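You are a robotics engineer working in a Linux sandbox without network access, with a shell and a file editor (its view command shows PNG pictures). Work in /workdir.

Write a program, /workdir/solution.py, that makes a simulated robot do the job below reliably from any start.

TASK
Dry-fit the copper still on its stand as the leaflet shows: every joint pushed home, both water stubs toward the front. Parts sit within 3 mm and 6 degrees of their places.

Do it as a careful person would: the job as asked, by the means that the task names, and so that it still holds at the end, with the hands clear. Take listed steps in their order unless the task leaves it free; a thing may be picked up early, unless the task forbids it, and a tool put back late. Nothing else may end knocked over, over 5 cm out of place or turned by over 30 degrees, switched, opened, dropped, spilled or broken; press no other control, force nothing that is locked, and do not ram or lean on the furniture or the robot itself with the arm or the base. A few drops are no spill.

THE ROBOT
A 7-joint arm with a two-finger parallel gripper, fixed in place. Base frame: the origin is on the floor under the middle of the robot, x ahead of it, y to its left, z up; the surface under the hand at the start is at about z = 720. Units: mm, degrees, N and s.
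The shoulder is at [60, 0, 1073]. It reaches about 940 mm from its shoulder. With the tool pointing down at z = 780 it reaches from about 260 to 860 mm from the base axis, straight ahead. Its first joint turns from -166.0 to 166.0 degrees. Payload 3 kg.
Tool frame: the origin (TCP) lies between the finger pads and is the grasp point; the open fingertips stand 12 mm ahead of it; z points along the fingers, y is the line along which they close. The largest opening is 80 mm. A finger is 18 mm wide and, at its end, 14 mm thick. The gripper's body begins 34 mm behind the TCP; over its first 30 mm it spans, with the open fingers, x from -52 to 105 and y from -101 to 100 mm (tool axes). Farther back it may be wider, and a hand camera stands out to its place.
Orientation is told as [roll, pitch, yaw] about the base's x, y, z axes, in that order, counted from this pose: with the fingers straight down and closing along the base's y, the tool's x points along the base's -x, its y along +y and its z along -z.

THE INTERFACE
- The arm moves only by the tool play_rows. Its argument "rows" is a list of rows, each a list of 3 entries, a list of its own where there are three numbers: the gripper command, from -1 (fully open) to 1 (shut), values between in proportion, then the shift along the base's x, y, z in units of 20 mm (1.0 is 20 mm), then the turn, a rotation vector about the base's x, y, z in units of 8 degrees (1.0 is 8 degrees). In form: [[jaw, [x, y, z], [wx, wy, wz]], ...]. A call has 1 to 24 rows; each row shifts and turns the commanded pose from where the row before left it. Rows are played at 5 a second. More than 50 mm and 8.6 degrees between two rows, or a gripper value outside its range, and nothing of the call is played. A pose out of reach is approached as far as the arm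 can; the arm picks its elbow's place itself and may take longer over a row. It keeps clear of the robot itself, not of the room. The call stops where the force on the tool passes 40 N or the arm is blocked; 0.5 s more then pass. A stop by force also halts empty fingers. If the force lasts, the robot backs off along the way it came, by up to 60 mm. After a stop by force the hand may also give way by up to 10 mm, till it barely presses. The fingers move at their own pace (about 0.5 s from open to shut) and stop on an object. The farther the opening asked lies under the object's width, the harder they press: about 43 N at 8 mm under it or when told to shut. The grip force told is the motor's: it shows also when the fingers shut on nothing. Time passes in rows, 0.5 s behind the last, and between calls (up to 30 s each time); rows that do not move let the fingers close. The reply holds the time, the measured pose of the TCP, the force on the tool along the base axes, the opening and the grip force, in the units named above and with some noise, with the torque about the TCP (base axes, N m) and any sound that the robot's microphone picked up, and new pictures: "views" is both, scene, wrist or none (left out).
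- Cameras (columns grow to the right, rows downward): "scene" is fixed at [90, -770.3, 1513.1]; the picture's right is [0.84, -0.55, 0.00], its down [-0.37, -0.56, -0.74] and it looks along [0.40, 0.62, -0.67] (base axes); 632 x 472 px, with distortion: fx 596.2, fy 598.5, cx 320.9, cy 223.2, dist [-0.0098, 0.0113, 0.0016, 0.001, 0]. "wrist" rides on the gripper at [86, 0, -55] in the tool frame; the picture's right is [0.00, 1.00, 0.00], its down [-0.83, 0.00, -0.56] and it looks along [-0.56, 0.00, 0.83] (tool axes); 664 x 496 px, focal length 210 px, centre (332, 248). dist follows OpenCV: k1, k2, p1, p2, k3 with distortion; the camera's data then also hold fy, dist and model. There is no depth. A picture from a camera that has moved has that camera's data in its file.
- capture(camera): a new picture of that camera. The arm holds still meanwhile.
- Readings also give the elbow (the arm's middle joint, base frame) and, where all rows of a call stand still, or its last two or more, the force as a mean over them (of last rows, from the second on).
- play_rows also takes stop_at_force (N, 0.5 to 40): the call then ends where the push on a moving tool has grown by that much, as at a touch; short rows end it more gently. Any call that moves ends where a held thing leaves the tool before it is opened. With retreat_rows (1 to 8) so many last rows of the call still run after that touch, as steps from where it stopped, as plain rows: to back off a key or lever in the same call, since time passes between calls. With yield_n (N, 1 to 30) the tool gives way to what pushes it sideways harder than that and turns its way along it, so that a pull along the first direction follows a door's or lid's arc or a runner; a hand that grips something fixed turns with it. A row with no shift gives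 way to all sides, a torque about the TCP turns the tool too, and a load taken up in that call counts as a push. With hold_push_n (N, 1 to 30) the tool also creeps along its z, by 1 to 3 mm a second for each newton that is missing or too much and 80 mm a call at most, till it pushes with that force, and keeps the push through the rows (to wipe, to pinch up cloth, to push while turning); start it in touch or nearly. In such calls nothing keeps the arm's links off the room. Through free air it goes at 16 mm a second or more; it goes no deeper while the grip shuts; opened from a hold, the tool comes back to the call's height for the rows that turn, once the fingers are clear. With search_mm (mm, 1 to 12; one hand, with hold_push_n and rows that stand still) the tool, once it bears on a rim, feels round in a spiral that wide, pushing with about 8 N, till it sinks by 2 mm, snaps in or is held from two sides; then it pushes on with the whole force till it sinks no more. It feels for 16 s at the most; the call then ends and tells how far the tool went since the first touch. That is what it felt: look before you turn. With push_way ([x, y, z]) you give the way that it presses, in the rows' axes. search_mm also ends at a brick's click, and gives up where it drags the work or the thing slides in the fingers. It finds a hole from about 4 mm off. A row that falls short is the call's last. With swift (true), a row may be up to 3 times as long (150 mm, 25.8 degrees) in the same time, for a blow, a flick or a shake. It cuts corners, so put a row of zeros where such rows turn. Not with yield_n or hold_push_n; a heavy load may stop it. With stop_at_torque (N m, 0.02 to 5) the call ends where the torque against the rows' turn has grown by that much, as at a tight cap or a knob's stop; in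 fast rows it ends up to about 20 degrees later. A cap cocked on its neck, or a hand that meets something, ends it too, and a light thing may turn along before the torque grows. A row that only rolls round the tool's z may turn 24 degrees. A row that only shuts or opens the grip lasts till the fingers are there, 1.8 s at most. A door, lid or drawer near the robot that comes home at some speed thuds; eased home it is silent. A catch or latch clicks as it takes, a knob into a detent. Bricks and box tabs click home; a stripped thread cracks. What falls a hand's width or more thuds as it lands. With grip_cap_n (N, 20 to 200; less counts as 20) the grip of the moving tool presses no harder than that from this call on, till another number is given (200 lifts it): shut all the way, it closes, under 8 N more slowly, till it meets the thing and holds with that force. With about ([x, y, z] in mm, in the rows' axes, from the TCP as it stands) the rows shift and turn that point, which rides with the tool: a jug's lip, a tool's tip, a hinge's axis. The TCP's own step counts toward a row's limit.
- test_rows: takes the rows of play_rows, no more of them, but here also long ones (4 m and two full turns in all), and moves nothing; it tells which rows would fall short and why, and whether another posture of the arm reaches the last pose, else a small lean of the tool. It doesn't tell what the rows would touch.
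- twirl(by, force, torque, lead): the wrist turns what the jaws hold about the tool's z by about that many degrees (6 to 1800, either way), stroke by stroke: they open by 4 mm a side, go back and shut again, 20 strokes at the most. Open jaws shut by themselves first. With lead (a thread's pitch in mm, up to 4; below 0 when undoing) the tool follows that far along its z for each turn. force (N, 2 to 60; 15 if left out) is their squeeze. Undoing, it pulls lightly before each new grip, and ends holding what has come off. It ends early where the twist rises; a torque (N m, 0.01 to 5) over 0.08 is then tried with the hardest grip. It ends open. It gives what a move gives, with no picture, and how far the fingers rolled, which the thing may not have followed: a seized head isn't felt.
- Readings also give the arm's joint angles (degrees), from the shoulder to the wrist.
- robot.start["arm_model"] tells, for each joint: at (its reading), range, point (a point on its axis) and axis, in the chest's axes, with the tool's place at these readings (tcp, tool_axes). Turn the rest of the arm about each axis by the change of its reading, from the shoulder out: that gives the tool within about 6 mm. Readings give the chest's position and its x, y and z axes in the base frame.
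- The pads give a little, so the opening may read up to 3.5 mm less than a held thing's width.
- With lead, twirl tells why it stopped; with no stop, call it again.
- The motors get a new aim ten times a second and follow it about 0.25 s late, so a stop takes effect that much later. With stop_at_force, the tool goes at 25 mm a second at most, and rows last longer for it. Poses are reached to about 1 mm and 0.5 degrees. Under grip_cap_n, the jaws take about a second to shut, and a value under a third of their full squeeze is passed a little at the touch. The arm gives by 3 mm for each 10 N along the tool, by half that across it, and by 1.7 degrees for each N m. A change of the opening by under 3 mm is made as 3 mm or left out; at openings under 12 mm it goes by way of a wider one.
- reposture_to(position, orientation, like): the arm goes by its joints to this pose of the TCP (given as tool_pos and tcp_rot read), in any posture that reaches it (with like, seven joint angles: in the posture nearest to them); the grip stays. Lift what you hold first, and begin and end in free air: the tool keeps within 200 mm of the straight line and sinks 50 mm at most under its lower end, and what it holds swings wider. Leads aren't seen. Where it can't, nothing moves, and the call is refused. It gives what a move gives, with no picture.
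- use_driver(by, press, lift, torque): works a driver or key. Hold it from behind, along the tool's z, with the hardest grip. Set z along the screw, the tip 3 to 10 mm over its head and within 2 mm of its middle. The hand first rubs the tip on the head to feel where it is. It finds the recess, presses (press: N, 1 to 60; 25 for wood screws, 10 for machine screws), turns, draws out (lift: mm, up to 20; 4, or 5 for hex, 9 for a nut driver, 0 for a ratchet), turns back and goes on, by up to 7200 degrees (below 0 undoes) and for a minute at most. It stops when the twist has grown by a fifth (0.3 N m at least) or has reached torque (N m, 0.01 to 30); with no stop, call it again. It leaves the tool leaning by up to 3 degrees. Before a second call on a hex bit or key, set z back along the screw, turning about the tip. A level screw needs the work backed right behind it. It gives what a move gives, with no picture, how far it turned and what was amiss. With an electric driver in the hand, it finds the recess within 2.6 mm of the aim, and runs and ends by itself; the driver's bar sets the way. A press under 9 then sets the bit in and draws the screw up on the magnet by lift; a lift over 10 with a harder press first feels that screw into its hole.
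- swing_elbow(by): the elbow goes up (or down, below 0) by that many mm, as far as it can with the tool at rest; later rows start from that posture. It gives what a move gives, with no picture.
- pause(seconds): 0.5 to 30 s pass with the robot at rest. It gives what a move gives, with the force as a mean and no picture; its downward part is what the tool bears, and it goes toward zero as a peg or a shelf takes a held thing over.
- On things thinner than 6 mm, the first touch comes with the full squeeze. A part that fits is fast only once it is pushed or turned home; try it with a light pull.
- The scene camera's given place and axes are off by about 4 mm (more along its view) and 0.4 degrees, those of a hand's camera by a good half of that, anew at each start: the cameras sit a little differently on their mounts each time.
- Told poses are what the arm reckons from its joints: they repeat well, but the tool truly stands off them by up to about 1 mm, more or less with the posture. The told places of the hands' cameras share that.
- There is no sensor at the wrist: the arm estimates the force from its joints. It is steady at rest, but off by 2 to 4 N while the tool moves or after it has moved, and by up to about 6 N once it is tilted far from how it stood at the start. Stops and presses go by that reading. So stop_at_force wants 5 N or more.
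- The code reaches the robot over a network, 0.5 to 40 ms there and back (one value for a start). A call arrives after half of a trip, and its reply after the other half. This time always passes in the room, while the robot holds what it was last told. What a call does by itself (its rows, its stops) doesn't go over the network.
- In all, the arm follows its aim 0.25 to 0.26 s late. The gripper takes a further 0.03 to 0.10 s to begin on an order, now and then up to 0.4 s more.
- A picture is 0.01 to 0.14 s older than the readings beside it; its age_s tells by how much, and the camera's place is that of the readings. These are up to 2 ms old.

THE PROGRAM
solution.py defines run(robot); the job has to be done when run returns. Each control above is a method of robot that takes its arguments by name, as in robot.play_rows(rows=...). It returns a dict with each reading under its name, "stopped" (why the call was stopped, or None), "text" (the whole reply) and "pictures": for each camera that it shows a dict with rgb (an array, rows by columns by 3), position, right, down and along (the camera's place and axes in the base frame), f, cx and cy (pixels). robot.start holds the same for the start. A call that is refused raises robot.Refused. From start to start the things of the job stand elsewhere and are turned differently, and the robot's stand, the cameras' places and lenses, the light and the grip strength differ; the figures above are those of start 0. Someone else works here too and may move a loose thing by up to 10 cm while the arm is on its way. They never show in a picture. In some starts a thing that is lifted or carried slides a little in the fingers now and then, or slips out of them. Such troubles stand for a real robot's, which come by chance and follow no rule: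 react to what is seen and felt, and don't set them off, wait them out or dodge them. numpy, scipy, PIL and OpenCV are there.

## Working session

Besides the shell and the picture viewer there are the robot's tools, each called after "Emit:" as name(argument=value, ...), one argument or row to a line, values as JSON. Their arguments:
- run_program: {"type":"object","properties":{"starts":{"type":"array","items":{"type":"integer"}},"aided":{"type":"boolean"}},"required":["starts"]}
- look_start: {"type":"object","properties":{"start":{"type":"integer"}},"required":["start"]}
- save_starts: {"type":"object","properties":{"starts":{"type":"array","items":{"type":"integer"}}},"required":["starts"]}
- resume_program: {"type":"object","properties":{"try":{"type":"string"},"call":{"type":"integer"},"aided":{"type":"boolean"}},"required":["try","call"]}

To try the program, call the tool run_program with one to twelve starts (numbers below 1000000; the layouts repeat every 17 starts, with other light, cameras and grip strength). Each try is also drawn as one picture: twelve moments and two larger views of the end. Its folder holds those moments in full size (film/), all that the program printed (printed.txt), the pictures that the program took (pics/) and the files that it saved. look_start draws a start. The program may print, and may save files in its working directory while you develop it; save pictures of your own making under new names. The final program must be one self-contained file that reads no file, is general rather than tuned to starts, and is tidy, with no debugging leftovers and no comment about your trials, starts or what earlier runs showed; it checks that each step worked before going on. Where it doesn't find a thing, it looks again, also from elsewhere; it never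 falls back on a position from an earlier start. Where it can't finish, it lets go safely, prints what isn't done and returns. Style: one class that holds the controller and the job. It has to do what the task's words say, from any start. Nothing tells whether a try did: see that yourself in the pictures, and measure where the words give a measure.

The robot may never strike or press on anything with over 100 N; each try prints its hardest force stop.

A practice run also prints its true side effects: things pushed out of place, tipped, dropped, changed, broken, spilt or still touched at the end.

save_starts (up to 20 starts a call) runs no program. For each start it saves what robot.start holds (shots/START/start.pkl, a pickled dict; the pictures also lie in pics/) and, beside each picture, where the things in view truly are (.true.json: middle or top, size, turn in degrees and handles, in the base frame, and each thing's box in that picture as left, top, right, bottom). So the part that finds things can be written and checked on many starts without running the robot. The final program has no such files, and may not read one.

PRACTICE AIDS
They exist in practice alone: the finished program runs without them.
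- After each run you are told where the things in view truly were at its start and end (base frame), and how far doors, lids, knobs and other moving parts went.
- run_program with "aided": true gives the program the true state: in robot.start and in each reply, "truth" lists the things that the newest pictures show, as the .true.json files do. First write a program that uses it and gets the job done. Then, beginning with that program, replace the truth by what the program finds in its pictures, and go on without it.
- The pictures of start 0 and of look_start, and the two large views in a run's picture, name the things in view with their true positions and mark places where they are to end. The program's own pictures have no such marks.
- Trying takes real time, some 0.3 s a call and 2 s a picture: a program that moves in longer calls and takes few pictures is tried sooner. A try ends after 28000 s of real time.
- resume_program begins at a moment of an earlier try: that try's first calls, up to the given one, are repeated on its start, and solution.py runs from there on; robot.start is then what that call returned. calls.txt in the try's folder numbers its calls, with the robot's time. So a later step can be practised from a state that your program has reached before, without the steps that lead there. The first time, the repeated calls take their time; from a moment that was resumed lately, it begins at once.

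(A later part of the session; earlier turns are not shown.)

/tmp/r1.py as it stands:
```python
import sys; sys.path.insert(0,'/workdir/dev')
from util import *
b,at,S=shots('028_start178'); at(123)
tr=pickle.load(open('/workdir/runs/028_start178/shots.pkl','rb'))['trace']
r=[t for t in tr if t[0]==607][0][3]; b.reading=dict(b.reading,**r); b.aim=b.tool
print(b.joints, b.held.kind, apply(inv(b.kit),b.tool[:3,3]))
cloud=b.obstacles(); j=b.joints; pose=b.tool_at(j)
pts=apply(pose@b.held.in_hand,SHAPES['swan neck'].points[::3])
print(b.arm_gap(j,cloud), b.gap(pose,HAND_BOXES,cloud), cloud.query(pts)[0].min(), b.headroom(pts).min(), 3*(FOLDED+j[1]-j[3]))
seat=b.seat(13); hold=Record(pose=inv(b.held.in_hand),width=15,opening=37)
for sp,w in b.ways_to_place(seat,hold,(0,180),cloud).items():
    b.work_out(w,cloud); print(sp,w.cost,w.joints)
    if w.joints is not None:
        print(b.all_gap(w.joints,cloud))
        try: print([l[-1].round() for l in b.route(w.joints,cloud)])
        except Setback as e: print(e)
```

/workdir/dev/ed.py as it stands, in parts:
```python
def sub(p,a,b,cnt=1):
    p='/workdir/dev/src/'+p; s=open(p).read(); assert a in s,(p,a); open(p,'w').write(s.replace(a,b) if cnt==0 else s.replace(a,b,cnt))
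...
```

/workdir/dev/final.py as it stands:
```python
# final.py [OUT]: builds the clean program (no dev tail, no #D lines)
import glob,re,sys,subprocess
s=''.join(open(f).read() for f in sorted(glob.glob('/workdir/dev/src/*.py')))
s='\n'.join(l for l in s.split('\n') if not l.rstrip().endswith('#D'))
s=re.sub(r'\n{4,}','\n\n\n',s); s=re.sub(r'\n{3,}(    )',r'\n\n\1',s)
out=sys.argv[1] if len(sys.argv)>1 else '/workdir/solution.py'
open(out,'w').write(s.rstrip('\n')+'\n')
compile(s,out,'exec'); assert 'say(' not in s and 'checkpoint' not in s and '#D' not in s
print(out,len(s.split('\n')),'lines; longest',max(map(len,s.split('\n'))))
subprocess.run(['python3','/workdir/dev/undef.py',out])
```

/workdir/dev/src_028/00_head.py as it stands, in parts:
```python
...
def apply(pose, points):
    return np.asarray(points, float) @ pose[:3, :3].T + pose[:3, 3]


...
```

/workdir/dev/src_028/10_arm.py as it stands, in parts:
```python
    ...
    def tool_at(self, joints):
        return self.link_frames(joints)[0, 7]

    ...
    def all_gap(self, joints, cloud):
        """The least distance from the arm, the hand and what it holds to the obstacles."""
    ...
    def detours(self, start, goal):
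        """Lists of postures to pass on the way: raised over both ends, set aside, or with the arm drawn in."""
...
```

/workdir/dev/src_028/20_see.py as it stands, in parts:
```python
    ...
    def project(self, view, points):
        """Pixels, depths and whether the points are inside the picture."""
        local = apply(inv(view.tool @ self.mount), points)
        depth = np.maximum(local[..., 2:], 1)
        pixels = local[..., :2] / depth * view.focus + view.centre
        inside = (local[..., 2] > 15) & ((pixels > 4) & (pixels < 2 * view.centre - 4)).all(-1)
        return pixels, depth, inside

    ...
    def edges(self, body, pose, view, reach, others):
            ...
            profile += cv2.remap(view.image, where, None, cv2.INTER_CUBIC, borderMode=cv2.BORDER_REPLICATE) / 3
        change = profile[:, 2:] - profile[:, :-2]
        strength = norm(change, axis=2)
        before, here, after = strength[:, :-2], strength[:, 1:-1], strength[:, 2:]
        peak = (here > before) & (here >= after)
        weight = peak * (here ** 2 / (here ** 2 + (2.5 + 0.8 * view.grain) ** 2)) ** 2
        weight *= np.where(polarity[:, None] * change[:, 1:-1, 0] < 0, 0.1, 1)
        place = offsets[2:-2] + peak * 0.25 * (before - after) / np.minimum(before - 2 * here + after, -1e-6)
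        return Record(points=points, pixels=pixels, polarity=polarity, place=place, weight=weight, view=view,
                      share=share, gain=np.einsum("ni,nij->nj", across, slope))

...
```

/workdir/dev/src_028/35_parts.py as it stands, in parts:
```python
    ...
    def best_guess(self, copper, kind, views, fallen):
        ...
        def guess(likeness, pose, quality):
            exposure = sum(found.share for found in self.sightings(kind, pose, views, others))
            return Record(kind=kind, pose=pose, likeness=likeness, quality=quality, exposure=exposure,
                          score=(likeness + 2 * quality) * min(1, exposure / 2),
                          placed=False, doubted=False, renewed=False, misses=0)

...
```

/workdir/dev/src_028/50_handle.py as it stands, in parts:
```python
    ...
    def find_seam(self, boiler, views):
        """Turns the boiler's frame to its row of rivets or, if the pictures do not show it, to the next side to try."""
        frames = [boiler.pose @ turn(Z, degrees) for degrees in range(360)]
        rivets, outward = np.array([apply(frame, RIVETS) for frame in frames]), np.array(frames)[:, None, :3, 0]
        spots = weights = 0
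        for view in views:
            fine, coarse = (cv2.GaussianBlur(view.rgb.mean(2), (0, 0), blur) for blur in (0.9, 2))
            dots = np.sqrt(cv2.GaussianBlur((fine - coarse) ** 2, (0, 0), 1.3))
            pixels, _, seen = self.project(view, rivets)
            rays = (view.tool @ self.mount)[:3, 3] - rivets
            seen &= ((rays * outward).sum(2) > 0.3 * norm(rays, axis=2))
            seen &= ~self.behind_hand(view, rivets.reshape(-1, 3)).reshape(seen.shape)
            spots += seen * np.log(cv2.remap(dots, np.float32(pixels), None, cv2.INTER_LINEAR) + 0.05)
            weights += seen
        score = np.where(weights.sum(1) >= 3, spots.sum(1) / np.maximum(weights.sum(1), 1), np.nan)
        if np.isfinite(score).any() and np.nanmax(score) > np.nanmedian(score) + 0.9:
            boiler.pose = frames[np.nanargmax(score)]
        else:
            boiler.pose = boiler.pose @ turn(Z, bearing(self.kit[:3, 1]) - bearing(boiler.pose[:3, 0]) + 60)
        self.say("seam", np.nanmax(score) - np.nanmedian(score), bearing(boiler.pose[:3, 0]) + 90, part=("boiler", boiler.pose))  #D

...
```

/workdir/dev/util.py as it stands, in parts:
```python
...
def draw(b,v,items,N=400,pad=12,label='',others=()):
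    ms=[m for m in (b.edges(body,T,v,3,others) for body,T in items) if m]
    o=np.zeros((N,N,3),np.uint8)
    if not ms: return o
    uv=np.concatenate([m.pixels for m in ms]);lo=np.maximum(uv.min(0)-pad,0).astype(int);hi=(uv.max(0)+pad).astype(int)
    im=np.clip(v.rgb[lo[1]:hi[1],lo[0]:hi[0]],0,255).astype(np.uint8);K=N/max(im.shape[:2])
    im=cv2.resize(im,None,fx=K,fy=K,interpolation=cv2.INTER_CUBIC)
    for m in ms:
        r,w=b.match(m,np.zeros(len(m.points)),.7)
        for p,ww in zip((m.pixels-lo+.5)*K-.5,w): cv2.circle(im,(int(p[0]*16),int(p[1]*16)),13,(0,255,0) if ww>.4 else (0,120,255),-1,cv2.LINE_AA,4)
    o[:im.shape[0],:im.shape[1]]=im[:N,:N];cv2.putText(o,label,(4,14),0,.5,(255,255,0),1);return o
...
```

```bash
cd /workdir; grep -B3 -A3 "no clear way" runs/02[5-7]*/log.txt | cut -c1-170; cat >> /tmp/r1.py <<'E'
goal=w.joints; start=b.joints
for det in [()]+b.detours(start,goal)[::40]:
    stops=(start,*det,goal); out=[]
    for a,c in zip(stops,stops[1:]):
        leg=b.leg(a,c); g=[b.all_gap(j,cloud) for j in leg[::2]]; k=int(np.argmin(g)); out.append((round(min(g)),k,len(g),apply(inv(b.kit),b.tool_at(leg[2*k])[:3,3]).round()))
    print([np.round(s).tolist() for s in det],out)
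E
python3 /tmp/r1.py | tail -14
```

```text
runs/026_start161/log.txt-[666 1003s 1814r v140] measure swan neck 0.65 [0.53 0.14 1.13] [ 0.09 -0.28 -0.19] F [-1.  1. -0.]
runs/026_start161/log.txt-[670 1008s 1821r v140] gripped 15.00 15.60 [-0.03  0.18  0.01] [-0.09  0.13  0.02] F [-1.  1. -0.]
runs/026_start161/log.txt-[671 1008s 1822r v141] held swan neck 0.55 0.68 F [-1.  1. -0.]
runs/026_start161/log.txt:[672 1010s 1826r v141] SETBACK  no clear way for the arm F [-1.  0. -2.]
runs/026_start161/log.txt-[678 1020s 1841r v142] held swan neck 0.69 0.74 F [-1.  1. -0.]
runs/026_start161/log.txt-[685 1030s 1859r v142] === checkpoint 13 F [-1. -0. -1.]
runs/026_start161/log.txt-[685 1030s 1859r v142] plan swan neck 0.80 [ 0.   0.  27.1] [ 0.  0. -1.] 0 F [-1. -0. -1.]
--
runs/027_start168/log.txt-[766 1161s 1858r v148] measure swan neck 0.68 [-0.18  0.67 -0.4 ] [-0.    0.   -0.02] F [-1. -0.  2.]
runs/027_start168/log.txt-[770 1166s 1863r v148] gripped 15.20 15.60 [-0.16 -0.12  0.15] [-0.05  0.05  0.16] F [-0. -0.  3.]
runs/027_start168/log.txt-[771 1166s 1864r v149] held swan neck 0.55 0.65 F [-0. -0.  3.]
runs/027_start168/log.txt:[772 1168s 1866r v149] SETBACK  no clear way for the arm F [-0.  0. -0.]
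runs/027_start168/log.txt-[779 1181s 1880r v150] held swan neck 0.66 0.72 F [-0.  0.  0.]
runs/027_start168/log.txt-[783 1189s 1887r v150] === checkpoint 13 F [ 1.  1. -1.]
runs/027_start168/log.txt-[783 1189s 1887r v150] plan swan neck 0.51 [ 0.   0.  27.1] [ 0.  0. -1.] 0 F [ 1.  1. -1.]
14.931405422423602
no clear way for the arm
[] [(-27, 21, 46, array([  5.,  53., 203.]))]
[[-57.0, -52.0, 30.0, 132.0, -145.0, -20.0, -96.0], [10.0, -19.0, -8.0, 137.0, -3.0, 63.0, -86.0]] [(1, 8, 23, array([  1., -32., 238.])), (15, 47, 48, array([ -5.,   0., 356.])), (15, 0, 1, array([ -5.,   0., 356.]))]
[[-57.0, -17.0, 38.0, 115.0, -145.0, -20.0, -77.0], [10.0, -19.0, -8.0, 137.0, -3.0, 63.0, -86.0]] [(-9, 8, 22, array([-17.,  -2., 197.])), (15, 47, 48, array([ -5.,   0., 356.])), (15, 0, 1, array([ -5.,   0., 356.]))]
[[-57.0, -59.0, 15.0, 126.0, -145.0, -20.0, -96.0], [4.0, -26.0, -16.0, 134.0, -7.0, 71.0, -98.0]] [(-20, 25, 26, array([ 115., -110.,  718.])), (-26, 3, 46, array([113., -92., 742.])), (22, 3, 4, array([ 10.,  -2., 363.]))]
[[-42.0, -27.0, 37.0, 109.0, -145.0, -20.0, -63.0], [4.0, -26.0, -16.0, 134.0, -7.0, 71.0, -98.0]] [(-21, 7, 17, array([-55.,  34., 268.])), (35, 0, 46, array([-93.,  88., 615.])), (22, 3, 4, array([ 10.,  -2., 363.]))]
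[[-61.0, -68.0, -17.0, 112.0, -145.0, -20.0, -100.0], [10.0, -22.0, -8.0, 123.0, -3.0, 79.0, -86.0]] [(-54, 25, 29, array([ 252., -345.,  842.])), (-55, 5, 48, array([ 207., -384.,  935.])), (15, 5, 6, array([ -5.,   0., 356.]))]
[[-53.0, -50.0, 14.0, 110.0, -145.0, -20.0, -87.0], [9.0, -25.0, 0.0, 105.0, 0.0, 100.0, -96.0], [10.0, -22.0, -8.0, 123.0, -3.0, 79.0, -86.0]] [(-12, 6, 23, array([ 15.,  -6., 225.])), (1, 0, 49, array([ 93., -90., 824.])), (35, 0, 8, array([-52., -47., 595.])), (15, 5, 6, array([ -5.,   0., 356.]))]
[[-67.0, -43.0, 1.0, 93.0, -145.0, -20.0, -103.0], [6.0, -25.0, -16.0, 114.0, -7.0, 90.0, -98.0]] [(-21, 7, 25, array([ 93.,  24., 251.])), (24, 1, 47, array([ 236., -231.,  961.])), (15, 9, 10, array([ -5.,   0., 356.]))]
[[-34.0, -44.0, -11.0, 73.0, -145.0, -20.0, -74.0], [11.0, -16.0, -8.0, 95.0, -2.0, 101.0, -86.0]] [(-11, 4, 27, array([-11., -20., 161.])), (-1, 0, 48, array([ 117., -325., 1089.])), (24, 13, 14, array([ -5.,   3., 365.]))]
[[-1.0, -23.0, -10.0, 64.0, -145.0, -20.0, -45.0], [11.0, -16.0, -8.0, 95.0, -2.0, 101.0, -86.0]] [(-21, 8, 30, array([-41.,  70., 242.])), (35, 0, 48, array([  25.,  -84., 1054.])), (24, 13, 14, array([ -5.,   3., 365.]))]
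[[-18.0, -42.0, -26.0, 51.0, -145.0, -20.0, -67.0], [7.0, -12.0, -17.0, 77.0, -4.0, 115.0, -101.0]] [(-10, 7, 35, array([ 15.,  55., 236.])), (35, 0, 48, array([ 139., -515., 1161.])), (24, 19, 20, array([ -2.,   4., 365.]))]
[[-1.0, -38.0, -17.0, 53.0, -145.0, -20.0, -43.0], [7.0, -12.0, -17.0, 77.0, -4.0, 115.0, -101.0]] [(-21, 8, 34, array([-28.,  74., 264.])), (35, 0, 48, array([  84., -388., 1165.])), (24, 19, 20, array([ -2.,   4., 365.]))]
```

```bash
cd /workdir; cat > /tmp/e2.py <<'E'
import sys; sys.path.insert(0,'/workdir/dev')
from ed import *
sub('35_parts.py','''            return Record(kind=kind, pose=pose, likeness=likeness, quality=quality, exposure=exposure,
                          score=(likeness + 2 * quality) * min(1, exposure / 2),
                          placed=False, doubted=False, renewed=False, misses=0)''','''            score = (likeness + 2 * quality) * min(1, exposure / 2)
            return Record(kind=kind, pose=pose, likeness=likeness, quality=quality, score=score,
                          placed=False, doubted=False, renewed=False, misses=0)''')
sub('50_handle.py','np.nanmedian(score) + 0.9','np.nanmedian(score) + 1')
E
python3 /tmp/e2.py; python3 dev/final.py /tmp/final.py; python3 - <<'E'
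import re,ast
s=open('/tmp/final.py').read()
t=ast.parse(s)
# Record fields that are never read
kw={k.arg for n in ast.walk(t) if isinstance(n,ast.Call) and getattr(n.func,'id','')=='Record' for k in n.keywords if k.arg}
st={n.attr for n in ast.walk(t) if isinstance(n,ast.Attribute) and isinstance(n.ctx,ast.Store)}
rd={n.attr for n in ast.walk(t) if isinstance(n,ast.Attribute) and isinstance(n.ctx,ast.Load)}
print('never read',(kw|st)-rd)
for f in ast.walk(t):
    if isinstance(f,ast.FunctionDef):
        S={n.id for n in ast.walk(f) if isinstance(n,ast.Name) and isinstance(n.ctx,ast.Store)}|{a.arg for a in f.args.args}
        L={n.id for n in ast.walk(f) if isinstance(n,ast.Name) and isinstance(n.ctx,ast.Load)}
        if S-L-{'_','self'}: print(f.name,S-L-{'_','self'})
print([l for l in s.split('\n') if re.search(r'truth|open\(|pickle|debug|trial run|start \d|print\(',l)])
E
python3 -m pyflakes /tmp/final.py 2>&1 | head
```

```text
undefined self. set()
undefined set()
unused {'__init__', 'run'} set()
/tmp/final.py 2063 lines; longest 120
never read {'polarity', 'pixels'}
carve {'sheet'}
['            print("Not done:", ", ".join(undone), f"({trouble})" if trouble else "")', '            print("The still is dry-fitted.")', '            print("The hand could not be cleared:", error)']
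python3.13: No module named pyflakes
```

```bash
cd /workdir; cat > /tmp/e3.py <<'E'
import sys; sys.path.insert(0,'/workdir/dev')
from ed import *
sub('20_see.py','''        return Record(points=points, pixels=pixels, polarity=polarity, place=place, weight=weight, view=view,
                      share=share, gain=np.einsum("ni,nij->nj", across, slope))''','''        return Record(points=points, place=place, weight=weight, view=view, share=share,
                      gain=np.einsum("ni,nij->nj", across, slope))''')
s=open('/workdir/dev/util.py').read()
s=s.replace("    o=np.zeros((N,N,3),np.uint8)\n","    for m in ms: m.pixels=b.project(v,m.points)[0]\n    o=np.zeros((N,N,3),np.uint8)\n")
open('/workdir/dev/util.py','w').write(s)
E
python3 /tmp/e3.py; python3 dev/mk.py; python3 dev/final.py; cp -r dev/src dev/src_029; cp solution.py dev/final_029.py; tail -45 solution.py
```

```text
undefined self. set()
undefined set()
unused {'run', '__init__'} set()
/workdir/solution.py 2063 lines; longest 120
                self.fitted[index], part.placed, part.doubted = part, True, False
                self.verify(index, views)

    def next_step(self):
        return min(set(range(SURVEY, CHECK + 1)) - self.done, default=None)

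    def build(self):
        """Does the steps in their order, each until it is seen to be done."""
        trouble = None
        while (index := self.next_step()) is not None and self.tries[index] < ATTEMPTS:
            self.tries[index] += 1
            try:
                if trouble and index != SURVEY:
                    self.recover(index)
                elif index == SURVEY:
                    self.survey()
                elif index == CHECK:
                    self.check_still()
                else:
                    self.do_step(index)
                trouble = None
            except (Setback, ValueError, self.robot.Refused) as error:
                trouble = error
        self.leave(index)
        undone = [step.name for i, step in enumerate(STEPS) if i not in self.done or not self.fitted[i].home]
        if undone:
            print("Not done:", ", ".join(undone), f"({trouble})" if trouble else "")
        else:
            print("The still is dry-fitted.")

    def leave(self, index):
        """Puts down what the hand may still hold, and takes the hand away from the still."""
        try:
            if self.held and self.is_holding() and not self.held.placed:
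                self.set_down(self.rests(self.seat(index)))
            elif self.held:
                self.let_go()
            if self.parts:
                self.look_from(self.viewpoints(apply(self.kit, (300, -90, 0)), 450, bearing(self.kit[:3, 1]), 12))
        except (Setback, self.robot.Refused) as error:
            print("The hand could not be cleared:", error)


def run(robot):
    StillBuilder(robot).build()
```

Emit:
run_program(
  starts=[204,205,206,207,208,209,210,211,212,213,214,215],
)

```text
start 204: the program ran to its end; ended at 1256 s after 753 calls; force stops 0; side effects: none; picture: runs/029_start204/film.png
truly, at the start (base frame, mm): riveted copper boiler middle [579.0, 306.0, 774.0], turned 149.0 degrees; vapour cone middle [339.0, 268.0, 761.0], turned 165.0 degrees; still collar middle [565.0, 120.0, 745.0], turned -90.0 degrees; still cap middle [470.0, 120.0, 745.0], turned -90.0 degrees; column tube middle [344.0, -240.0, 772.0], turned -65.0 degrees; column reducer middle [380.0, 120.0, 766.0], turned -90.0 degrees; copper stub middle [491.0, -435.0, 755.0], turned -170.0 degrees; long condenser pipe middle [575.0, -390.0, 869.0], turned -90.0 degrees; jacket tee middle [490.0, -312.0, 761.0], turned -90.0 degrees; water jacket middle [575.0, -465.0, 792.0], turned -90.0 degrees; jacket tee middle [589.0, -544.0, 749.0], turned -28.0 degrees; copper stub middle [400.0, -335.0, 748.0], turned -90.0 degrees; copper stub middle [400.0, -405.0, 748.0], turned -90.0 degrees; swan neck middle [359.0, -20.0, 749.0], turned 75.0 degrees; still stand middle [500.0, -95.0, 772.0], turned -90.0 degrees; still kit board middle [465.0, -95.0, 751.0], turned -90.0 degrees
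truly, at the end (base frame, mm): riveted copper boiler middle [500.0, -40.0, 784.0], turned -87.0 degrees; vapour cone middle [500.0, -40.0, 848.0], turned 19.0 degrees; still collar middle [500.0, -40.0, 878.0], turned 3.0 degrees; still cap middle [500.0, -40.0, 893.0], turned 3.0 degrees; column tube middle [500.0, -40.0, 932.0], turned 13.0 degrees; column reducer middle [501.0, -40.0, 978.0], turned 153.0 degrees; copper stub middle [501.0, -40.0, 1023.0], turned 135.0 degrees; long condenser pipe middle [500.0, -190.0, 909.0], turned 136.0 degrees; jacket tee middle [493.0, -190.0, 841.0], turned -180.0 degrees; water jacket middle [500.0, -190.0, 911.0], turned -121.0 degrees; jacket tee middle [493.0, -190.0, 981.0], turned 178.0 degrees; copper stub middle [462.0, -190.0, 838.0], turned -87.0 degrees; copper stub middle [462.0, -189.0, 979.0], turned -81.0 degrees; swan neck middle [500.0, 180.0, 749.0], turned -45.0 degrees
Not done: swan neck

start 205: the program ran to its end; ended at 1100 s after 705 calls; force stops 0; side effects: none; picture: runs/029_start205/film.png
truly, at the start (base frame, mm): riveted copper boiler middle [209.0, 760.0, 774.0], turned 1.0 degrees; vapour cone middle [83.0, 623.0, 761.0], turned -80.0 degrees; still collar middle [315.0, 626.0, 745.0], turned -45.0 degrees; still cap middle [247.0, 559.0, 745.0], turned -45.0 degrees; column tube middle [428.0, 183.0, 772.0], turned -81.0 degrees; column reducer middle [184.0, 495.0, 766.0], turned -45.0 degrees; copper stub middle [679.0, 163.0, 755.0], turned -45.0 degrees; long condenser pipe middle [682.0, 272.0, 869.0], turned -45.0 degrees; jacket tee middle [567.0, 267.0, 761.0], turned -45.0 degrees; water jacket middle [735.0, 219.0, 792.0], turned -45.0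 degrees; jacket tee middle [621.0, 81.0, 761.0], turned -112.0 degrees; copper stub middle [520.0, 187.0, 748.0], turned -45.0 degrees; copper stub middle [569.0, 138.0, 748.0], turned -45.0 degrees; swan neck middle [255.0, 366.0, 749.0], turned 132.0 degrees; still stand middle [421.0, 428.0, 772.0], turned -45.0 degrees; still kit board middle [396.0, 403.0, 751.0], turned -45.0 degrees
truly, at the end (base frame, mm): riveted copper boiler middle [383.0, 467.0, 784.0], turned -47.0 degrees; vapour cone middle [382.0, 467.0, 848.0], turned -66.0 degrees; still collar middle [382.0, 467.0, 878.0], turned 74.0 degrees; still cap middle [382.0, 467.0, 893.0], turned 149.0 degrees; column tube middle [382.0, 467.0, 932.0], turned 37.0 degrees; column reducer middle [382.0, 467.0, 978.0], turned 120.0 degrees; long condenser pipe middle [488.0, 361.0, 909.0], turned -5.0 degrees; jacket tee middle [483.0, 356.0, 841.0], turned -135.0 degrees; water jacket middle [488.0, 361.0, 911.0], turned -32.0 degrees; jacket tee middle [483.0, 356.0, 981.0], turned -135.0 degrees; copper stub middle [461.0, 334.0, 839.0], turned -42.0 degrees; copper stub middle [461.0, 334.0, 979.0], turned -36.0 degrees; swan neck middle [435.0, 414.0, 1050.0], turned 135.0 degrees
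The still is dry-fitted.

start 206: the program ran to its end; ended at 1050 s after 791 calls; force stops 0; side effects: none; picture: runs/029_start206/film.png
truly, at the start (base frame, mm): riveted copper boiler middle [244.0, 739.0, 774.0], turned -45.0 degrees; vapour cone middle [120.0, 654.0, 761.0], turned 126.0 degrees; still collar middle [350.0, 661.0, 745.0], turned -45.0 degrees; still cap middle [283.0, 594.0, 745.0], turned -45.0 degrees; column tube middle [474.0, 272.0, 772.0], turned -144.0 degrees; column reducer middle [219.0, 530.0, 766.0], turned -45.0 degrees; copper stub middle [653.0, 165.0, 755.0], turned 157.0 degrees; long condenser pipe middle [718.0, 308.0, 869.0], turned -45.0 degrees; jacket tee middle [602.0, 303.0, 761.0], turned -45.0 degrees; water jacket middle [771.0, 255.0, 792.0], turned -45.0 degrees; jacket tee middle [760.0, 133.0, 749.0], turned -166.0 degrees; copper stub middle [555.0, 223.0, 748.0], turned -45.0 degrees; copper stub middle [605.0, 173.0, 748.0], turned -45.0 degrees; swan neck middle [329.0, 385.0, 749.0], turned 133.0 degrees; still kit board middle [431.0, 438.0, 751.0], turned -45.0 degrees; still stand middle [456.0, 463.0, 772.0], turned -45.0 degrees
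truly, at the end (base frame, mm): riveted copper boiler middle [417.0, 502.0, 784.0], turned -44.0 degrees; vapour cone middle [417.0, 502.0, 848.0], turned -39.0 degrees; still collar middle [418.0, 502.0, 878.0], turned 90.0 degrees; still cap middle [417.0, 502.0, 893.0], turned 166.0 degrees; column tube middle [417.0, 502.0, 932.0], turned -130.0 degrees; column reducer middle [418.0, 502.0, 978.0], turned -30.0 degrees; long condenser pipe middle [523.0, 396.0, 909.0], turned -105.0 degrees; jacket tee middle [518.0, 391.0, 841.0], turned -135.0 degrees; water jacket middle [523.0, 396.0, 911.0], turned 45.0 degrees; jacket tee middle [518.0, 391.0, 981.0], turned -134.0 degrees; copper stub middle [497.0, 369.0, 839.0], turned -43.0 degrees; copper stub middle [496.0, 368.0, 979.0], turned -36.0 degrees; swan neck middle [470.0, 450.0, 1050.0], turned -45.0 degrees
The still is dry-fitted.

start 207: the program ran to its end; ended at 1029 s after 662 calls; force stops 0; side effects: none; picture: runs/029_start207/film.png
truly, at the start (base frame, mm): riveted copper boiler middle [545.0, 453.0, 771.0], turned -119.0 degrees; vapour cone middle [335.0, 380.0, 759.0], turned 51.0 degrees; still collar middle [565.0, 220.0, 745.0], turned -90.0 degrees; still cap middle [470.0, 220.0, 745.0], turned -90.0 degrees; column tube middle [429.0, -175.0, 772.0], turned -94.0 degrees; column reducer middle [380.0, 220.0, 766.0], turned -90.0 degrees; copper stub middle [465.0, -356.0, 755.0], turned -35.0 degrees; long condenser pipe middle [575.0, -290.0, 869.0], turned -90.0 degrees; jacket tee middle [490.0, -212.0, 761.0], turned -90.0 degrees; water jacket middle [575.0, -365.0, 792.0], turned -90.0 degrees; jacket tee middle [656.0, -239.0, 749.0],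 turned 12.0 degrees; copper stub middle [400.0, -235.0, 748.0], turned -90.0 degrees; copper stub middle [400.0, -305.0, 748.0], turned -90.0 degrees; swan neck middle [315.0, -102.0, 744.0], turned 103.0 degrees; still stand middle [500.0, 5.0, 772.0], turned -90.0 degrees; still kit board middle [465.0, 5.0, 751.0], turned -90.0 degrees
truly, at the end (base frame, mm): riveted copper boiler middle [500.0, 60.0, 784.0], turned -90.0 degrees; vapour cone middle [500.0, 60.0, 848.0], turned 98.0 degrees; still collar middle [500.0, 60.0, 878.0], turned -44.0 degrees; still cap middle [500.0, 60.0, 893.0], turned -58.0 degrees; column tube middle [499.0, 60.0, 932.0], turned -167.0 degrees; column reducer middle [500.0, 60.0, 978.0], turned 136.0 degrees; copper stub middle [500.0, 60.0, 1023.0], turned -169.0 degrees; long condenser pipe middle [500.0, -90.0, 909.0], turned -90.0 degrees; jacket tee middle [493.0, -90.0, 841.0], turned 180.0 degrees; water jacket middle [500.0, -90.0, 911.0], turned -60.0 degrees; jacket tee middle [493.0, -90.0, 981.0], turned 180.0 degrees; copper stub middle [462.0, -90.0, 839.0], turned -88.0 degrees; copper stub middle [461.0, -90.0, 979.0], turned -80.0 degrees; swan neck middle [500.0, -15.0, 1050.0], turned -90.0 degrees
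The still is dry-fitted.

start 208: the program ran to its end; ended at 1099 s after 692 calls; force stops 0; side effects: none; picture: runs/029_start208/film.png
truly, at the start (base frame, mm): riveted copper boiler middle [118.0, 750.0, 774.0], turned -148.0 degrees; vapour cone middle [-6.0, 622.0, 758.0], turned 14.0 degrees; still collar middle [279.0, 661.0, 745.0], turned -45.0 degrees; still cap middle [212.0, 594.0, 745.0], turned -45.0 degrees; column tube middle [642.0, 451.0, 740.0], turned 133.0 degrees; column reducer middle [148.0, 530.0, 766.0], turned -45.0 degrees; copper stub middle [616.0, 142.0, 755.0], turned -116.0 degrees; long condenser pipe middle [647.0, 308.0, 869.0], turned -45.0 degrees; jacket tee middle [532.0, 303.0, 761.0], turned -45.0 degrees; water jacket middle [700.0, 255.0, 792.0], turned -45.0 degrees; jacket tee middle [591.0, 214.0, 761.0], turned 23.0 degrees; copper stub middle [484.0, 223.0, 748.0], turned -45.0 degrees; copper stub middle [534.0, 173.0, 748.0], turned -45.0 degrees; swan neck middle [313.0, 291.0, 749.0], turned -29.0 degrees; still kit board middle [361.0, 438.0, 751.0], turned -45.0 degrees; still stand middle [385.0, 463.0, 772.0], turned -45.0 degrees
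truly, at the end (base frame, mm): riveted copper boiler middle [346.0, 503.0, 784.0], turned -45.0 degrees; vapour cone middle [347.0, 502.0, 848.0], turned 74.0 degrees; still collar middle [347.0, 502.0, 878.0], turned 106.0 degrees; still cap middle [347.0, 503.0, 893.0], turned 91.0 degrees; column tube middle [347.0, 503.0, 932.0], turned -64.0 degrees; column reducer middle [347.0, 503.0, 978.0], turned -29.0 degrees; copper stub middle [347.0, 503.0, 1023.0], turned -73.0 degrees; long condenser pipe middle [452.0, 396.0, 909.0], turned -15.0 degrees; jacket tee middle [448.0, 391.0, 841.0], turned -135.0 degrees; water jacket middle [453.0, 396.0, 911.0], turned -60.0 degrees; jacket tee middle [448.0, 391.0, 981.0], turned -135.0 degrees; copper stub middle [426.0, 369.0, 839.0], turned -43.0 degrees; copper stub middle [425.0, 368.0, 979.0], turned -34.0 degrees; swan neck middle [400.0, 449.0, 1050.0], turned -45.0 degrees
The still is dry-fitted.

start 209: the program ran to its end; ended at 1096 s after 995 calls; force stops 0; side effects: none; picture: runs/029_start209/film.png
truly, at the start (base frame, mm): riveted copper boiler middle [282.0, 740.0, 774.0], turned -46.0 degrees; vapour cone middle [120.0, 662.0, 760.0], turned 49.0 degrees; still collar middle [385.0, 626.0, 745.0], turned -45.0 degrees; still cap middle [318.0, 559.0, 745.0], turned -45.0 degrees; column tube middle [693.0, 325.0, 772.0], turned -45.0 degrees; column reducer middle [211.0, 491.0, 766.0], turned 157.0 degrees; copper stub middle [701.0, 151.0, 755.0], turned 154.0 degrees; long condenser pipe middle [753.0, 272.0, 869.0], turned -45.0 degrees; jacket tee middle [638.0, 267.0, 761.0], turned -45.0 degrees; water jacket middle [806.0, 219.0, 792.0], turned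 -45.0 degrees; copper stub middle [590.0, 187.0, 748.0], turned -45.0 degrees; copper stub middle [640.0, 138.0, 748.0], turned -45.0 degrees; swan neck middle [352.0, 293.0, 744.0], turned -10.0 degrees; still stand middle [491.0, 428.0, 772.0], turned -45.0 degrees; still kit board middle [467.0, 403.0, 751.0], turned -45.0 degrees
truly, at the end (base frame, mm): riveted copper boiler middle [452.0, 467.0, 784.0], turned -43.0 degrees; vapour cone middle [452.0, 467.0, 848.0], turned -21.0 degrees; still collar middle [452.0, 467.0, 878.0], turned 32.0 degrees; still cap middle [452.0, 467.0, 893.0], turned 62.0 degrees; column tube middle [452.0, 467.0, 932.0], turned -133.0 degrees; column reducer middle [453.0, 467.0, 978.0], turned -66.0 degrees; copper stub middle [453.0, 467.0, 1023.0], turned -24.0 degrees; long condenser pipe middle [559.0, 361.0, 909.0], turned -180.0 degrees; jacket tee middle [554.0, 356.0, 841.0], turned -135.0 degrees; water jacket middle [559.0, 361.0, 911.0], turned -60.0 degrees; jacket tee middle [554.0, 356.0, 981.0], turned -135.0 degrees; copper stub middle [532.0, 334.0, 839.0], turned -43.0 degrees; copper stub middle [532.0, 334.0, 980.0], turned -35.0 degrees; swan neck middle [506.0, 414.0, 1050.0], turned -45.0 degrees
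The still is dry-fitted.

start 210: the program ran to its end; ended at 1067 s after 690 calls; force stops 0; side effects: none; picture: runs/029_start210/film.png
truly, at the start (base frame, mm): riveted copper boiler middle [574.0, 359.0, 774.0], turned -101.0 degrees; vapour cone middle [343.0, 437.0, 756.0], turned 111.0 degrees; still collar middle [565.0, 220.0, 745.0], turned -90.0 degrees; still cap middle [470.0, 220.0, 745.0], turned -90.0 degrees; column tube middle [685.0, -135.0, 741.0], turned -94.0 degrees; column reducer middle [357.0, 280.0, 766.0], turned -36.0 degrees; copper stub middle [459.0, -353.0, 755.0], turned 47.0 degrees; long condenser pipe middle [575.0, -290.0, 869.0], turned -90.0 degrees; jacket tee middle [490.0, -212.0, 761.0], turned -90.0 degrees; water jacket middle [575.0, -365.0, 792.0], turned -90.0 degrees; jacket tee middle [660.0, -359.0, 739.0], turned -96.0 degrees; copper stub middle [400.0, -235.0, 748.0], turned -90.0 degrees; copper stub middle [400.0, -305.0, 748.0], turned -90.0 degrees; swan neck middle [333.0, 123.0, 749.0], turned 92.0 degrees; still stand middle [500.0, 5.0, 772.0], turned -90.0 degrees; still kit board middle [465.0, 5.0, 751.0], turned -90.0 degrees
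truly, at the end (base frame, mm): riveted copper boiler middle [500.0, 61.0, 784.0], turned -89.0 degrees; vapour cone middle [500.0, 60.0, 848.0], turned 158.0 degrees; still collar middle [500.0, 60.0, 878.0], turned 1.0 degrees; still cap middle [500.0, 60.0, 893.0], turned 76.0 degrees; column tube middle [500.0, 60.0, 932.0], turned -72.0 degrees; column reducer middle [500.0, 60.0, 978.0], turned 130.0 degrees; long condenser pipe middle [499.0, -90.0, 909.0], turned 91.0 degrees; jacket tee middle [493.0, -90.0, 841.0], turned -180.0 degrees; water jacket middle [499.0, -90.0, 911.0], turned -62.0 degrees; jacket tee middle [492.0, -90.0, 981.0], turned 179.0 degrees; copper stub middle [462.0, -90.0, 838.0], turned -86.0 degrees; copper stub middle [461.0, -90.0, 979.0], turned -81.0 degrees; swan neck middle [500.0, -15.0, 1050.0], turned 89.0 degrees
The still is dry-fitted.

start 211: the program ran to its end; ended at 1837 s after 1074 calls; force stops 0; side effects: none; picture: runs/029_start211/film.png
truly, at the start (base frame, mm): riveted copper boiler middle [238.0, 792.0, 772.0], turned 79.0 degrees; vapour cone middle [109.0, 654.0, 760.0], turned -32.0 degrees; still collar middle [385.0, 626.0, 745.0], turned -45.0 degrees; still cap middle [318.0, 559.0, 745.0], turned -45.0 degrees; column tube middle [638.0, 522.0, 740.0], turned -45.0 degrees; column reducer middle [255.0, 495.0, 766.0], turned -45.0 degrees; copper stub middle [717.0, 163.0, 755.0], turned -79.0 degrees; long condenser pipe middle [753.0, 272.0, 869.0], turned -45.0 degrees; jacket tee middle [638.0, 267.0, 761.0], turned -45.0 degrees; water jacket middle [806.0, 219.0, 792.0], turned -45.0 degrees; jacket tee middle [761.0, 202.0, 761.0], turned 45.0 degrees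; copper stub middle [590.0, 187.0, 748.0], turned -45.0 degrees; copper stub middle [640.0, 138.0, 748.0], turned -45.0 degrees; swan neck middle [431.0, 233.0, 749.0], turned 135.0 degrees; still kit board middle [467.0, 403.0, 751.0], turned -45.0 degrees; still stand middle [491.0, 428.0, 772.0], turned -45.0 degrees
truly, at the end (base frame, mm): riveted copper boiler middle [453.0, 467.0, 784.0], turned -45.0 degrees; vapour cone middle [453.0, 467.0, 848.0], turned 76.0 degrees; still collar middle [452.0, 467.0, 878.0], turned 15.0 degrees; still cap middle [452.0, 467.0, 893.0], turned 90.0 degrees; column tube middle [452.0, 467.0, 932.0], turned 166.0 degrees; column reducer middle [452.0, 467.0, 978.0], turned 75.0 degrees; copper stub middle [452.0, 467.0, 1023.0], turned -75.0 degrees; long condenser pipe middle [558.0, 360.0, 909.0], turned 118.0 degrees; jacket tee middle [554.0, 356.0, 841.0], turned -135.0 degrees; water jacket middle [559.0, 360.0, 911.0], turned -15.0 degrees; jacket tee middle [554.0, 355.0, 981.0], turned -135.0 degrees; copper stub middle [532.0, 334.0, 839.0], turned -46.0 degrees; copper stub middle [531.0, 332.0, 979.0], turned -34.0 degrees; swan neck middle [479.0, 412.0, 752.0], turned -141.0 degrees
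Not done: swan neck

start 212: the program ran to its end; ended at 978 s after 648 calls; force stops 0; side effects: none; picture: runs/029_start212/film.png
truly, at the start (base frame, mm): riveted copper boiler middle [555.0, 372.0, 774.0], turned -73.0 degrees; vapour cone middle [341.0, 428.0, 757.0], turned -54.0 degrees; still collar middle [565.0, 220.0, 745.0], turned -90.0 degrees; still cap middle [470.0, 220.0, 745.0], turned -90.0 degrees; column tube middle [336.0, -197.0, 772.0], turned 66.0 degrees; column reducer middle [380.0, 220.0, 766.0], turned -90.0 degrees; copper stub middle [480.0, -352.0, 755.0], turned -178.0 degrees; long condenser pipe middle [575.0, -290.0, 869.0], turned -90.0 degrees; jacket tee middle [490.0, -212.0, 761.0], turned -90.0 degrees; water jacket middle [575.0, -365.0, 792.0], turned -90.0 degrees; jacket tee middle [646.0, -248.0, 749.0], turned -63.0 degrees; copper stub middle [400.0, -235.0, 748.0], turned -90.0 degrees; copper stub middle [400.0, -305.0, 748.0], turned -90.0 degrees; swan neck middle [325.0, 86.0, 744.0], turned -113.0 degrees; still stand middle [500.0, 5.0, 772.0], turned -90.0 degrees; still kit board middle [465.0, 5.0, 751.0], turned -90.0 degrees
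truly, at the end (base frame, mm): riveted copper boiler middle [500.0, 60.0, 784.0], turned -89.0 degrees; vapour cone middle [500.0, 60.0, 848.0], turned -7.0 degrees; still collar middle [500.0, 60.0, 878.0], turned 135.0 degrees; still cap middle [501.0, 60.0, 893.0], turned 45.0 degrees; column tube middle [501.0, 60.0, 932.0], turned 82.0 degrees; column reducer middle [500.0, 60.0, 978.0], turned -30.0 degrees; copper stub middle [500.0, 60.0, 1023.0], turned -28.0 degrees; long condenser pipe middle [500.0, -90.0, 909.0], turned -120.0 degrees; jacket tee middle [493.0, -90.0, 841.0], turned 180.0 degrees; water jacket middle [500.0, -90.0, 911.0], turned -60.0 degrees; jacket tee middle [493.0, -90.0, 981.0], turned 180.0 degrees; copper stub middle [462.0, -90.0, 839.0], turned -88.0 degrees; copper stub middle [462.0, -90.0, 979.0], turned -80.0 degrees; swan neck middle [500.0, -15.0, 1050.0], turned -90.0 degrees
The still is dry-fitted.

start 213: the program ran to its end; ended at 1210 s after 794 calls; force stops 0; side effects: none; picture: runs/029_start213/film.png
truly, at the start (base frame, mm): riveted copper boiler middle [131.0, 820.0, 774.0], turned -56.0 degrees; vapour cone middle [-44.0, 663.0, 758.0], turned -22.0 degrees; still collar middle [244.0, 697.0, 745.0], turned -45.0 degrees; still cap middle [177.0, 629.0, 745.0], turned -45.0 degrees; column tube middle [403.0, 305.0, 772.0], turned -43.0 degrees; column reducer middle [113.0, 566.0, 766.0], turned -45.0 degrees; copper stub middle [614.0, 221.0, 755.0], turned -60.0 degrees; long condenser pipe middle [612.0, 343.0, 869.0], turned -45.0 degrees; jacket tee middle [496.0, 338.0, 761.0], turned -45.0 degrees; water jacket middle [665.0, 290.0, 792.0], turned -45.0 degrees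; jacket tee middle [716.0, 227.0, 749.0], turned 48.0 degrees; copper stub middle [449.0, 258.0, 748.0], turned -45.0 degrees; copper stub middle [499.0, 209.0, 748.0], turned -45.0 degrees; swan neck middle [168.0, 441.0, 749.0], turned 122.0 degrees
truly, at the end (base frame, mm): riveted copper boiler middle [312.0, 537.0, 784.0], turned -45.0 degrees; vapour cone middle [312.0, 537.0, 848.0], turned 39.0 degrees; still collar middle [312.0, 538.0, 878.0], turned 31.0 degrees; still cap middle [311.0, 538.0, 893.0], turned 31.0 degrees; column tube middle [311.0, 538.0, 932.0], turned 107.0 degrees; column reducer middle [311.0, 538.0, 978.0], turned 75.0 degrees; copper stub middle [311.0, 537.0, 1023.0], turned 105.0 degrees; long condenser pipe middle [417.0, 431.0, 909.0], turned -166.0 degrees; jacket tee middle [412.0, 427.0, 841.0], turned -135.0 degrees; water jacket middle [417.0, 431.0, 911.0], turned 44.0 degrees; jacket tee middle [412.0, 426.0, 981.0], turned -134.0 degrees; copper stub middle [390.0, 405.0, 838.0], turned -42.0 degrees; copper stub middle [390.0, 404.0, 979.0], turned -36.0 degrees; swan neck middle [364.0, 485.0, 1050.0], turned 135.0 degrees
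The still is dry-fitted.

start 214: the program ran to its end; ended at 1152 s after 1012 calls; force stops 0; side effects: none; picture: runs/029_start214/film.png
truly, at the start (base frame, mm): riveted copper boiler middle [181.0, 700.0, 774.0], turned -25.0 degrees; vapour cone middle [19.0, 532.0, 761.0], turned -174.0 degrees; still collar middle [279.0, 590.0, 745.0], turned -45.0 degrees; still cap middle [212.0, 523.0, 745.0], turned -45.0 degrees; column tube middle [547.0, 296.0, 772.0], turned 76.0 degrees; column reducer middle [148.0, 460.0, 766.0], turned -45.0 degrees; copper stub middle [584.0, 117.0, 755.0], turned -44.0 degrees; long condenser pipe middle [647.0, 237.0, 869.0], turned -45.0 degrees; jacket tee middle [532.0, 232.0, 761.0], turned -45.0 degrees; water jacket middle [700.0, 184.0, 792.0], turned -45.0 degrees; jacket tee middle [688.0, 308.0, 749.0], turned -57.0 degrees; copper stub middle [484.0, 152.0, 748.0], turned -45.0 degrees; copper stub middle [534.0, 103.0, 748.0], turned -45.0 degrees; swan neck middle [308.0, 215.0, 749.0], turned -38.0 degrees; still stand middle [385.0, 392.0, 772.0], turned -45.0 degrees; still kit board middle [361.0, 368.0, 751.0], turned -45.0 degrees
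truly, at the end (base frame, mm): riveted copper boiler middle [346.0, 432.0, 784.0], turned -45.0 degrees; vapour cone middle [346.0, 432.0, 848.0], turned 156.0 degrees; still collar middle [347.0, 431.0, 878.0], turned 60.0 degrees; still cap middle [346.0, 432.0, 893.0], turned 149.0 degrees; column tube middle [346.0, 432.0, 932.0], turned -105.0 degrees; column reducer middle [346.0, 432.0, 978.0], turned 135.0 degrees; copper stub middle [347.0, 432.0, 1023.0], turned 150.0 degrees; long condenser pipe middle [453.0, 325.0, 909.0], turned -180.0 degrees; jacket tee middle [448.0, 321.0, 841.0], turned -135.0 degrees; water jacket middle [453.0, 325.0, 911.0], turned -30.0 degrees; jacket tee middle [448.0, 320.0, 981.0], turned -134.0 degrees; copper stub middle [426.0, 298.0, 838.0], turned -42.0 degrees; copper stub middle [426.0, 298.0, 980.0], turned 136.0 degrees; swan neck middle [400.0, 379.0, 1050.0], turned -45.0 degrees
The still is dry-fitted.

start 215: the program ran to its end; ended at 1050 s after 670 calls; force stops 0; side effects: none; picture: runs/029_start215/film.png
truly, at the start (base frame, mm): riveted copper boiler middle [182.0, 661.0, 774.0], turned 85.0 degrees; vapour cone middle [74.0, 516.0, 761.0], turned -25.0 degrees; still collar middle [315.0, 555.0, 745.0], turned -45.0 degrees; still cap middle [247.0, 488.0, 745.0], turned -45.0 degrees; column tube middle [622.0, 255.0, 772.0], turned -45.0 degrees; column reducer middle [184.0, 424.0, 766.0], turned -45.0 degrees; copper stub middle [635.0, 76.0, 755.0], turned 32.0 degrees; long condenser pipe middle [682.0, 202.0, 869.0], turned -45.0 degrees; jacket tee middle [567.0, 197.0, 761.0], turned -45.0 degrees; water jacket middle [735.0, 148.0, 792.0], turned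 -45.0 degrees; jacket tee middle [490.0, 37.0, 761.0], turned -140.0 degrees; copper stub middle [520.0, 117.0, 748.0], turned -45.0 degrees; copper stub middle [569.0, 67.0, 748.0], turned -45.0 degrees; swan neck middle [272.0, 296.0, 749.0], turned 164.0 degrees; still stand middle [421.0, 357.0, 772.0], turned -45.0 degrees; still kit board middle [396.0, 332.0, 751.0], turned -45.0 degrees
truly, at the end (base frame, mm): riveted copper boiler middle [382.0, 397.0, 784.0], turned -45.0 degrees; vapour cone middle [382.0, 396.0, 848.0], turned 170.0 degrees; still collar middle [382.0, 396.0, 878.0], turned 121.0 degrees; still cap middle [382.0, 396.0, 893.0], turned 105.0 degrees; column tube middle [382.0, 395.0, 932.0], turned -60.0 degrees; column reducer middle [382.0, 396.0, 978.0], turned 165.0 degrees; copper stub middle [382.0, 396.0, 1023.0], turned 152.0 degrees; long condenser pipe middle [488.0, 290.0, 909.0], turned -105.0 degrees; jacket tee middle [483.0, 285.0, 841.0], turned -135.0 degrees; water jacket middle [488.0, 289.0, 911.0], turned 15.0 degrees; jacket tee middle [483.0, 285.0, 981.0], turned -135.0 degrees; copper stub middle [461.0, 263.0, 838.0], turned -42.0 degrees; copper stub middle [461.0, 263.0, 979.0], turned -36.0 degrees; swan neck middle [435.0, 343.0, 1050.0], turned -45.0 degrees
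The still is dry-fitted.
```

```bash
cd /workdir; head -c 600 runs/029_start204/calls.txt; wc -l runs/029_start204/calls.txt; tail -n 220 runs/029_start204/calls.txt | cut -c1-140 | awk 'NR%4==0'; ls runs/029_start204/pics | tail -4; grep -i -E "stop|left" runs/029_start204/calls.txt | grep -v stop_at | head
```

```text
1 1.4 s play_rows
2 5.9 s play_rows
3 6.7 s play_rows
4 6.7 s capture
5 8.7 s play_rows
6 9.4 s play_rows
7 9.4 s capture
8 11.5 s play_rows
9 12.2 s play_rows
10 12.2 s capture
11 14.0 s reposture_to
12 15.0 s play_rows
13 15.7 s play_rows
14 15.7 s capture
15 17.8 s play_rows
16 18.5 s play_rows
17 18.5 s capture
18 20.5 s reposture_to
19 21.2 s play_rows
20 21.9 s play_rows
21 21.9 s capture
22 24.0 s play_rows
23 24.7 s play_rows
24 24.7 s capture
25 26.9 s play_rows
26 27.7 s play_rows
27 27.7 s capture
28 29.1 s play_rows
29 30.7 s reposture_to
30 31.4 s play_rows
31 31.5 s capture
32 54753 runs/029_start204/calls.txt
537 850.6 s play_rows
541 858.4 s play_rows
545 862.1 s play_rows
549 868.9 s play_rows
553 874.4 s play_rows
557 893.6 s play_rows
561 899.1 s play_rows
565 903.8 s play_rows
569 907.3 s play_rows
573 914.5 s capture
577 920.0 s play_rows
581 929.4 s play_rows
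585 935.5 s play_rows
589 939.1 s capture
593 946.0 s capture
597 950.8 s play_rows
601 955.7 s play_rows
605 962.1 s play_rows
609 968.8 s play_rows
613 972.2 s play_rows
617 979.2 s play_rows
621 983.0 s play_rows
625 987.9 s play_rows
629 993.4 s play_rows
633 999.3 s play_rows
637 1004.6 s play_rows
641 1016.6 s play_rows
645 1023.2 s play_rows
649 1026.9 s capture
653 1036.3 s reposture_to
657 1042.6 s capture
661 1047.0 s play_rows
665 1050.5 s play_rows
669 1053.3 s capture
673 1059.0 s play_rows
677 1063.6 s play_rows
681 1066.5 s capture
685 1094.8 s play_rows
689 1128.9 s play_rows
693 1137.4 s play_rows
697 1149.4 s play_rows
701 1155.3 s capture
705 1158.8 s play_rows
709 1174.8 s play_rows
713 1191.7 s reposture_to
717 1198.8 s reposture_to
721 1205.2 s reposture_to
725 1210.7 s play_rows
729 1214.3 s capture
733 1218.7 s play_rows
737 1222.7 s capture
741 1235.9 s play_rows
745 1240.6 s capture
749 1248.1 s play_rows
753 1256.2 s capture
804_wrist.json
804_wrist.png
812_wrist.json
812_wrist.png
```

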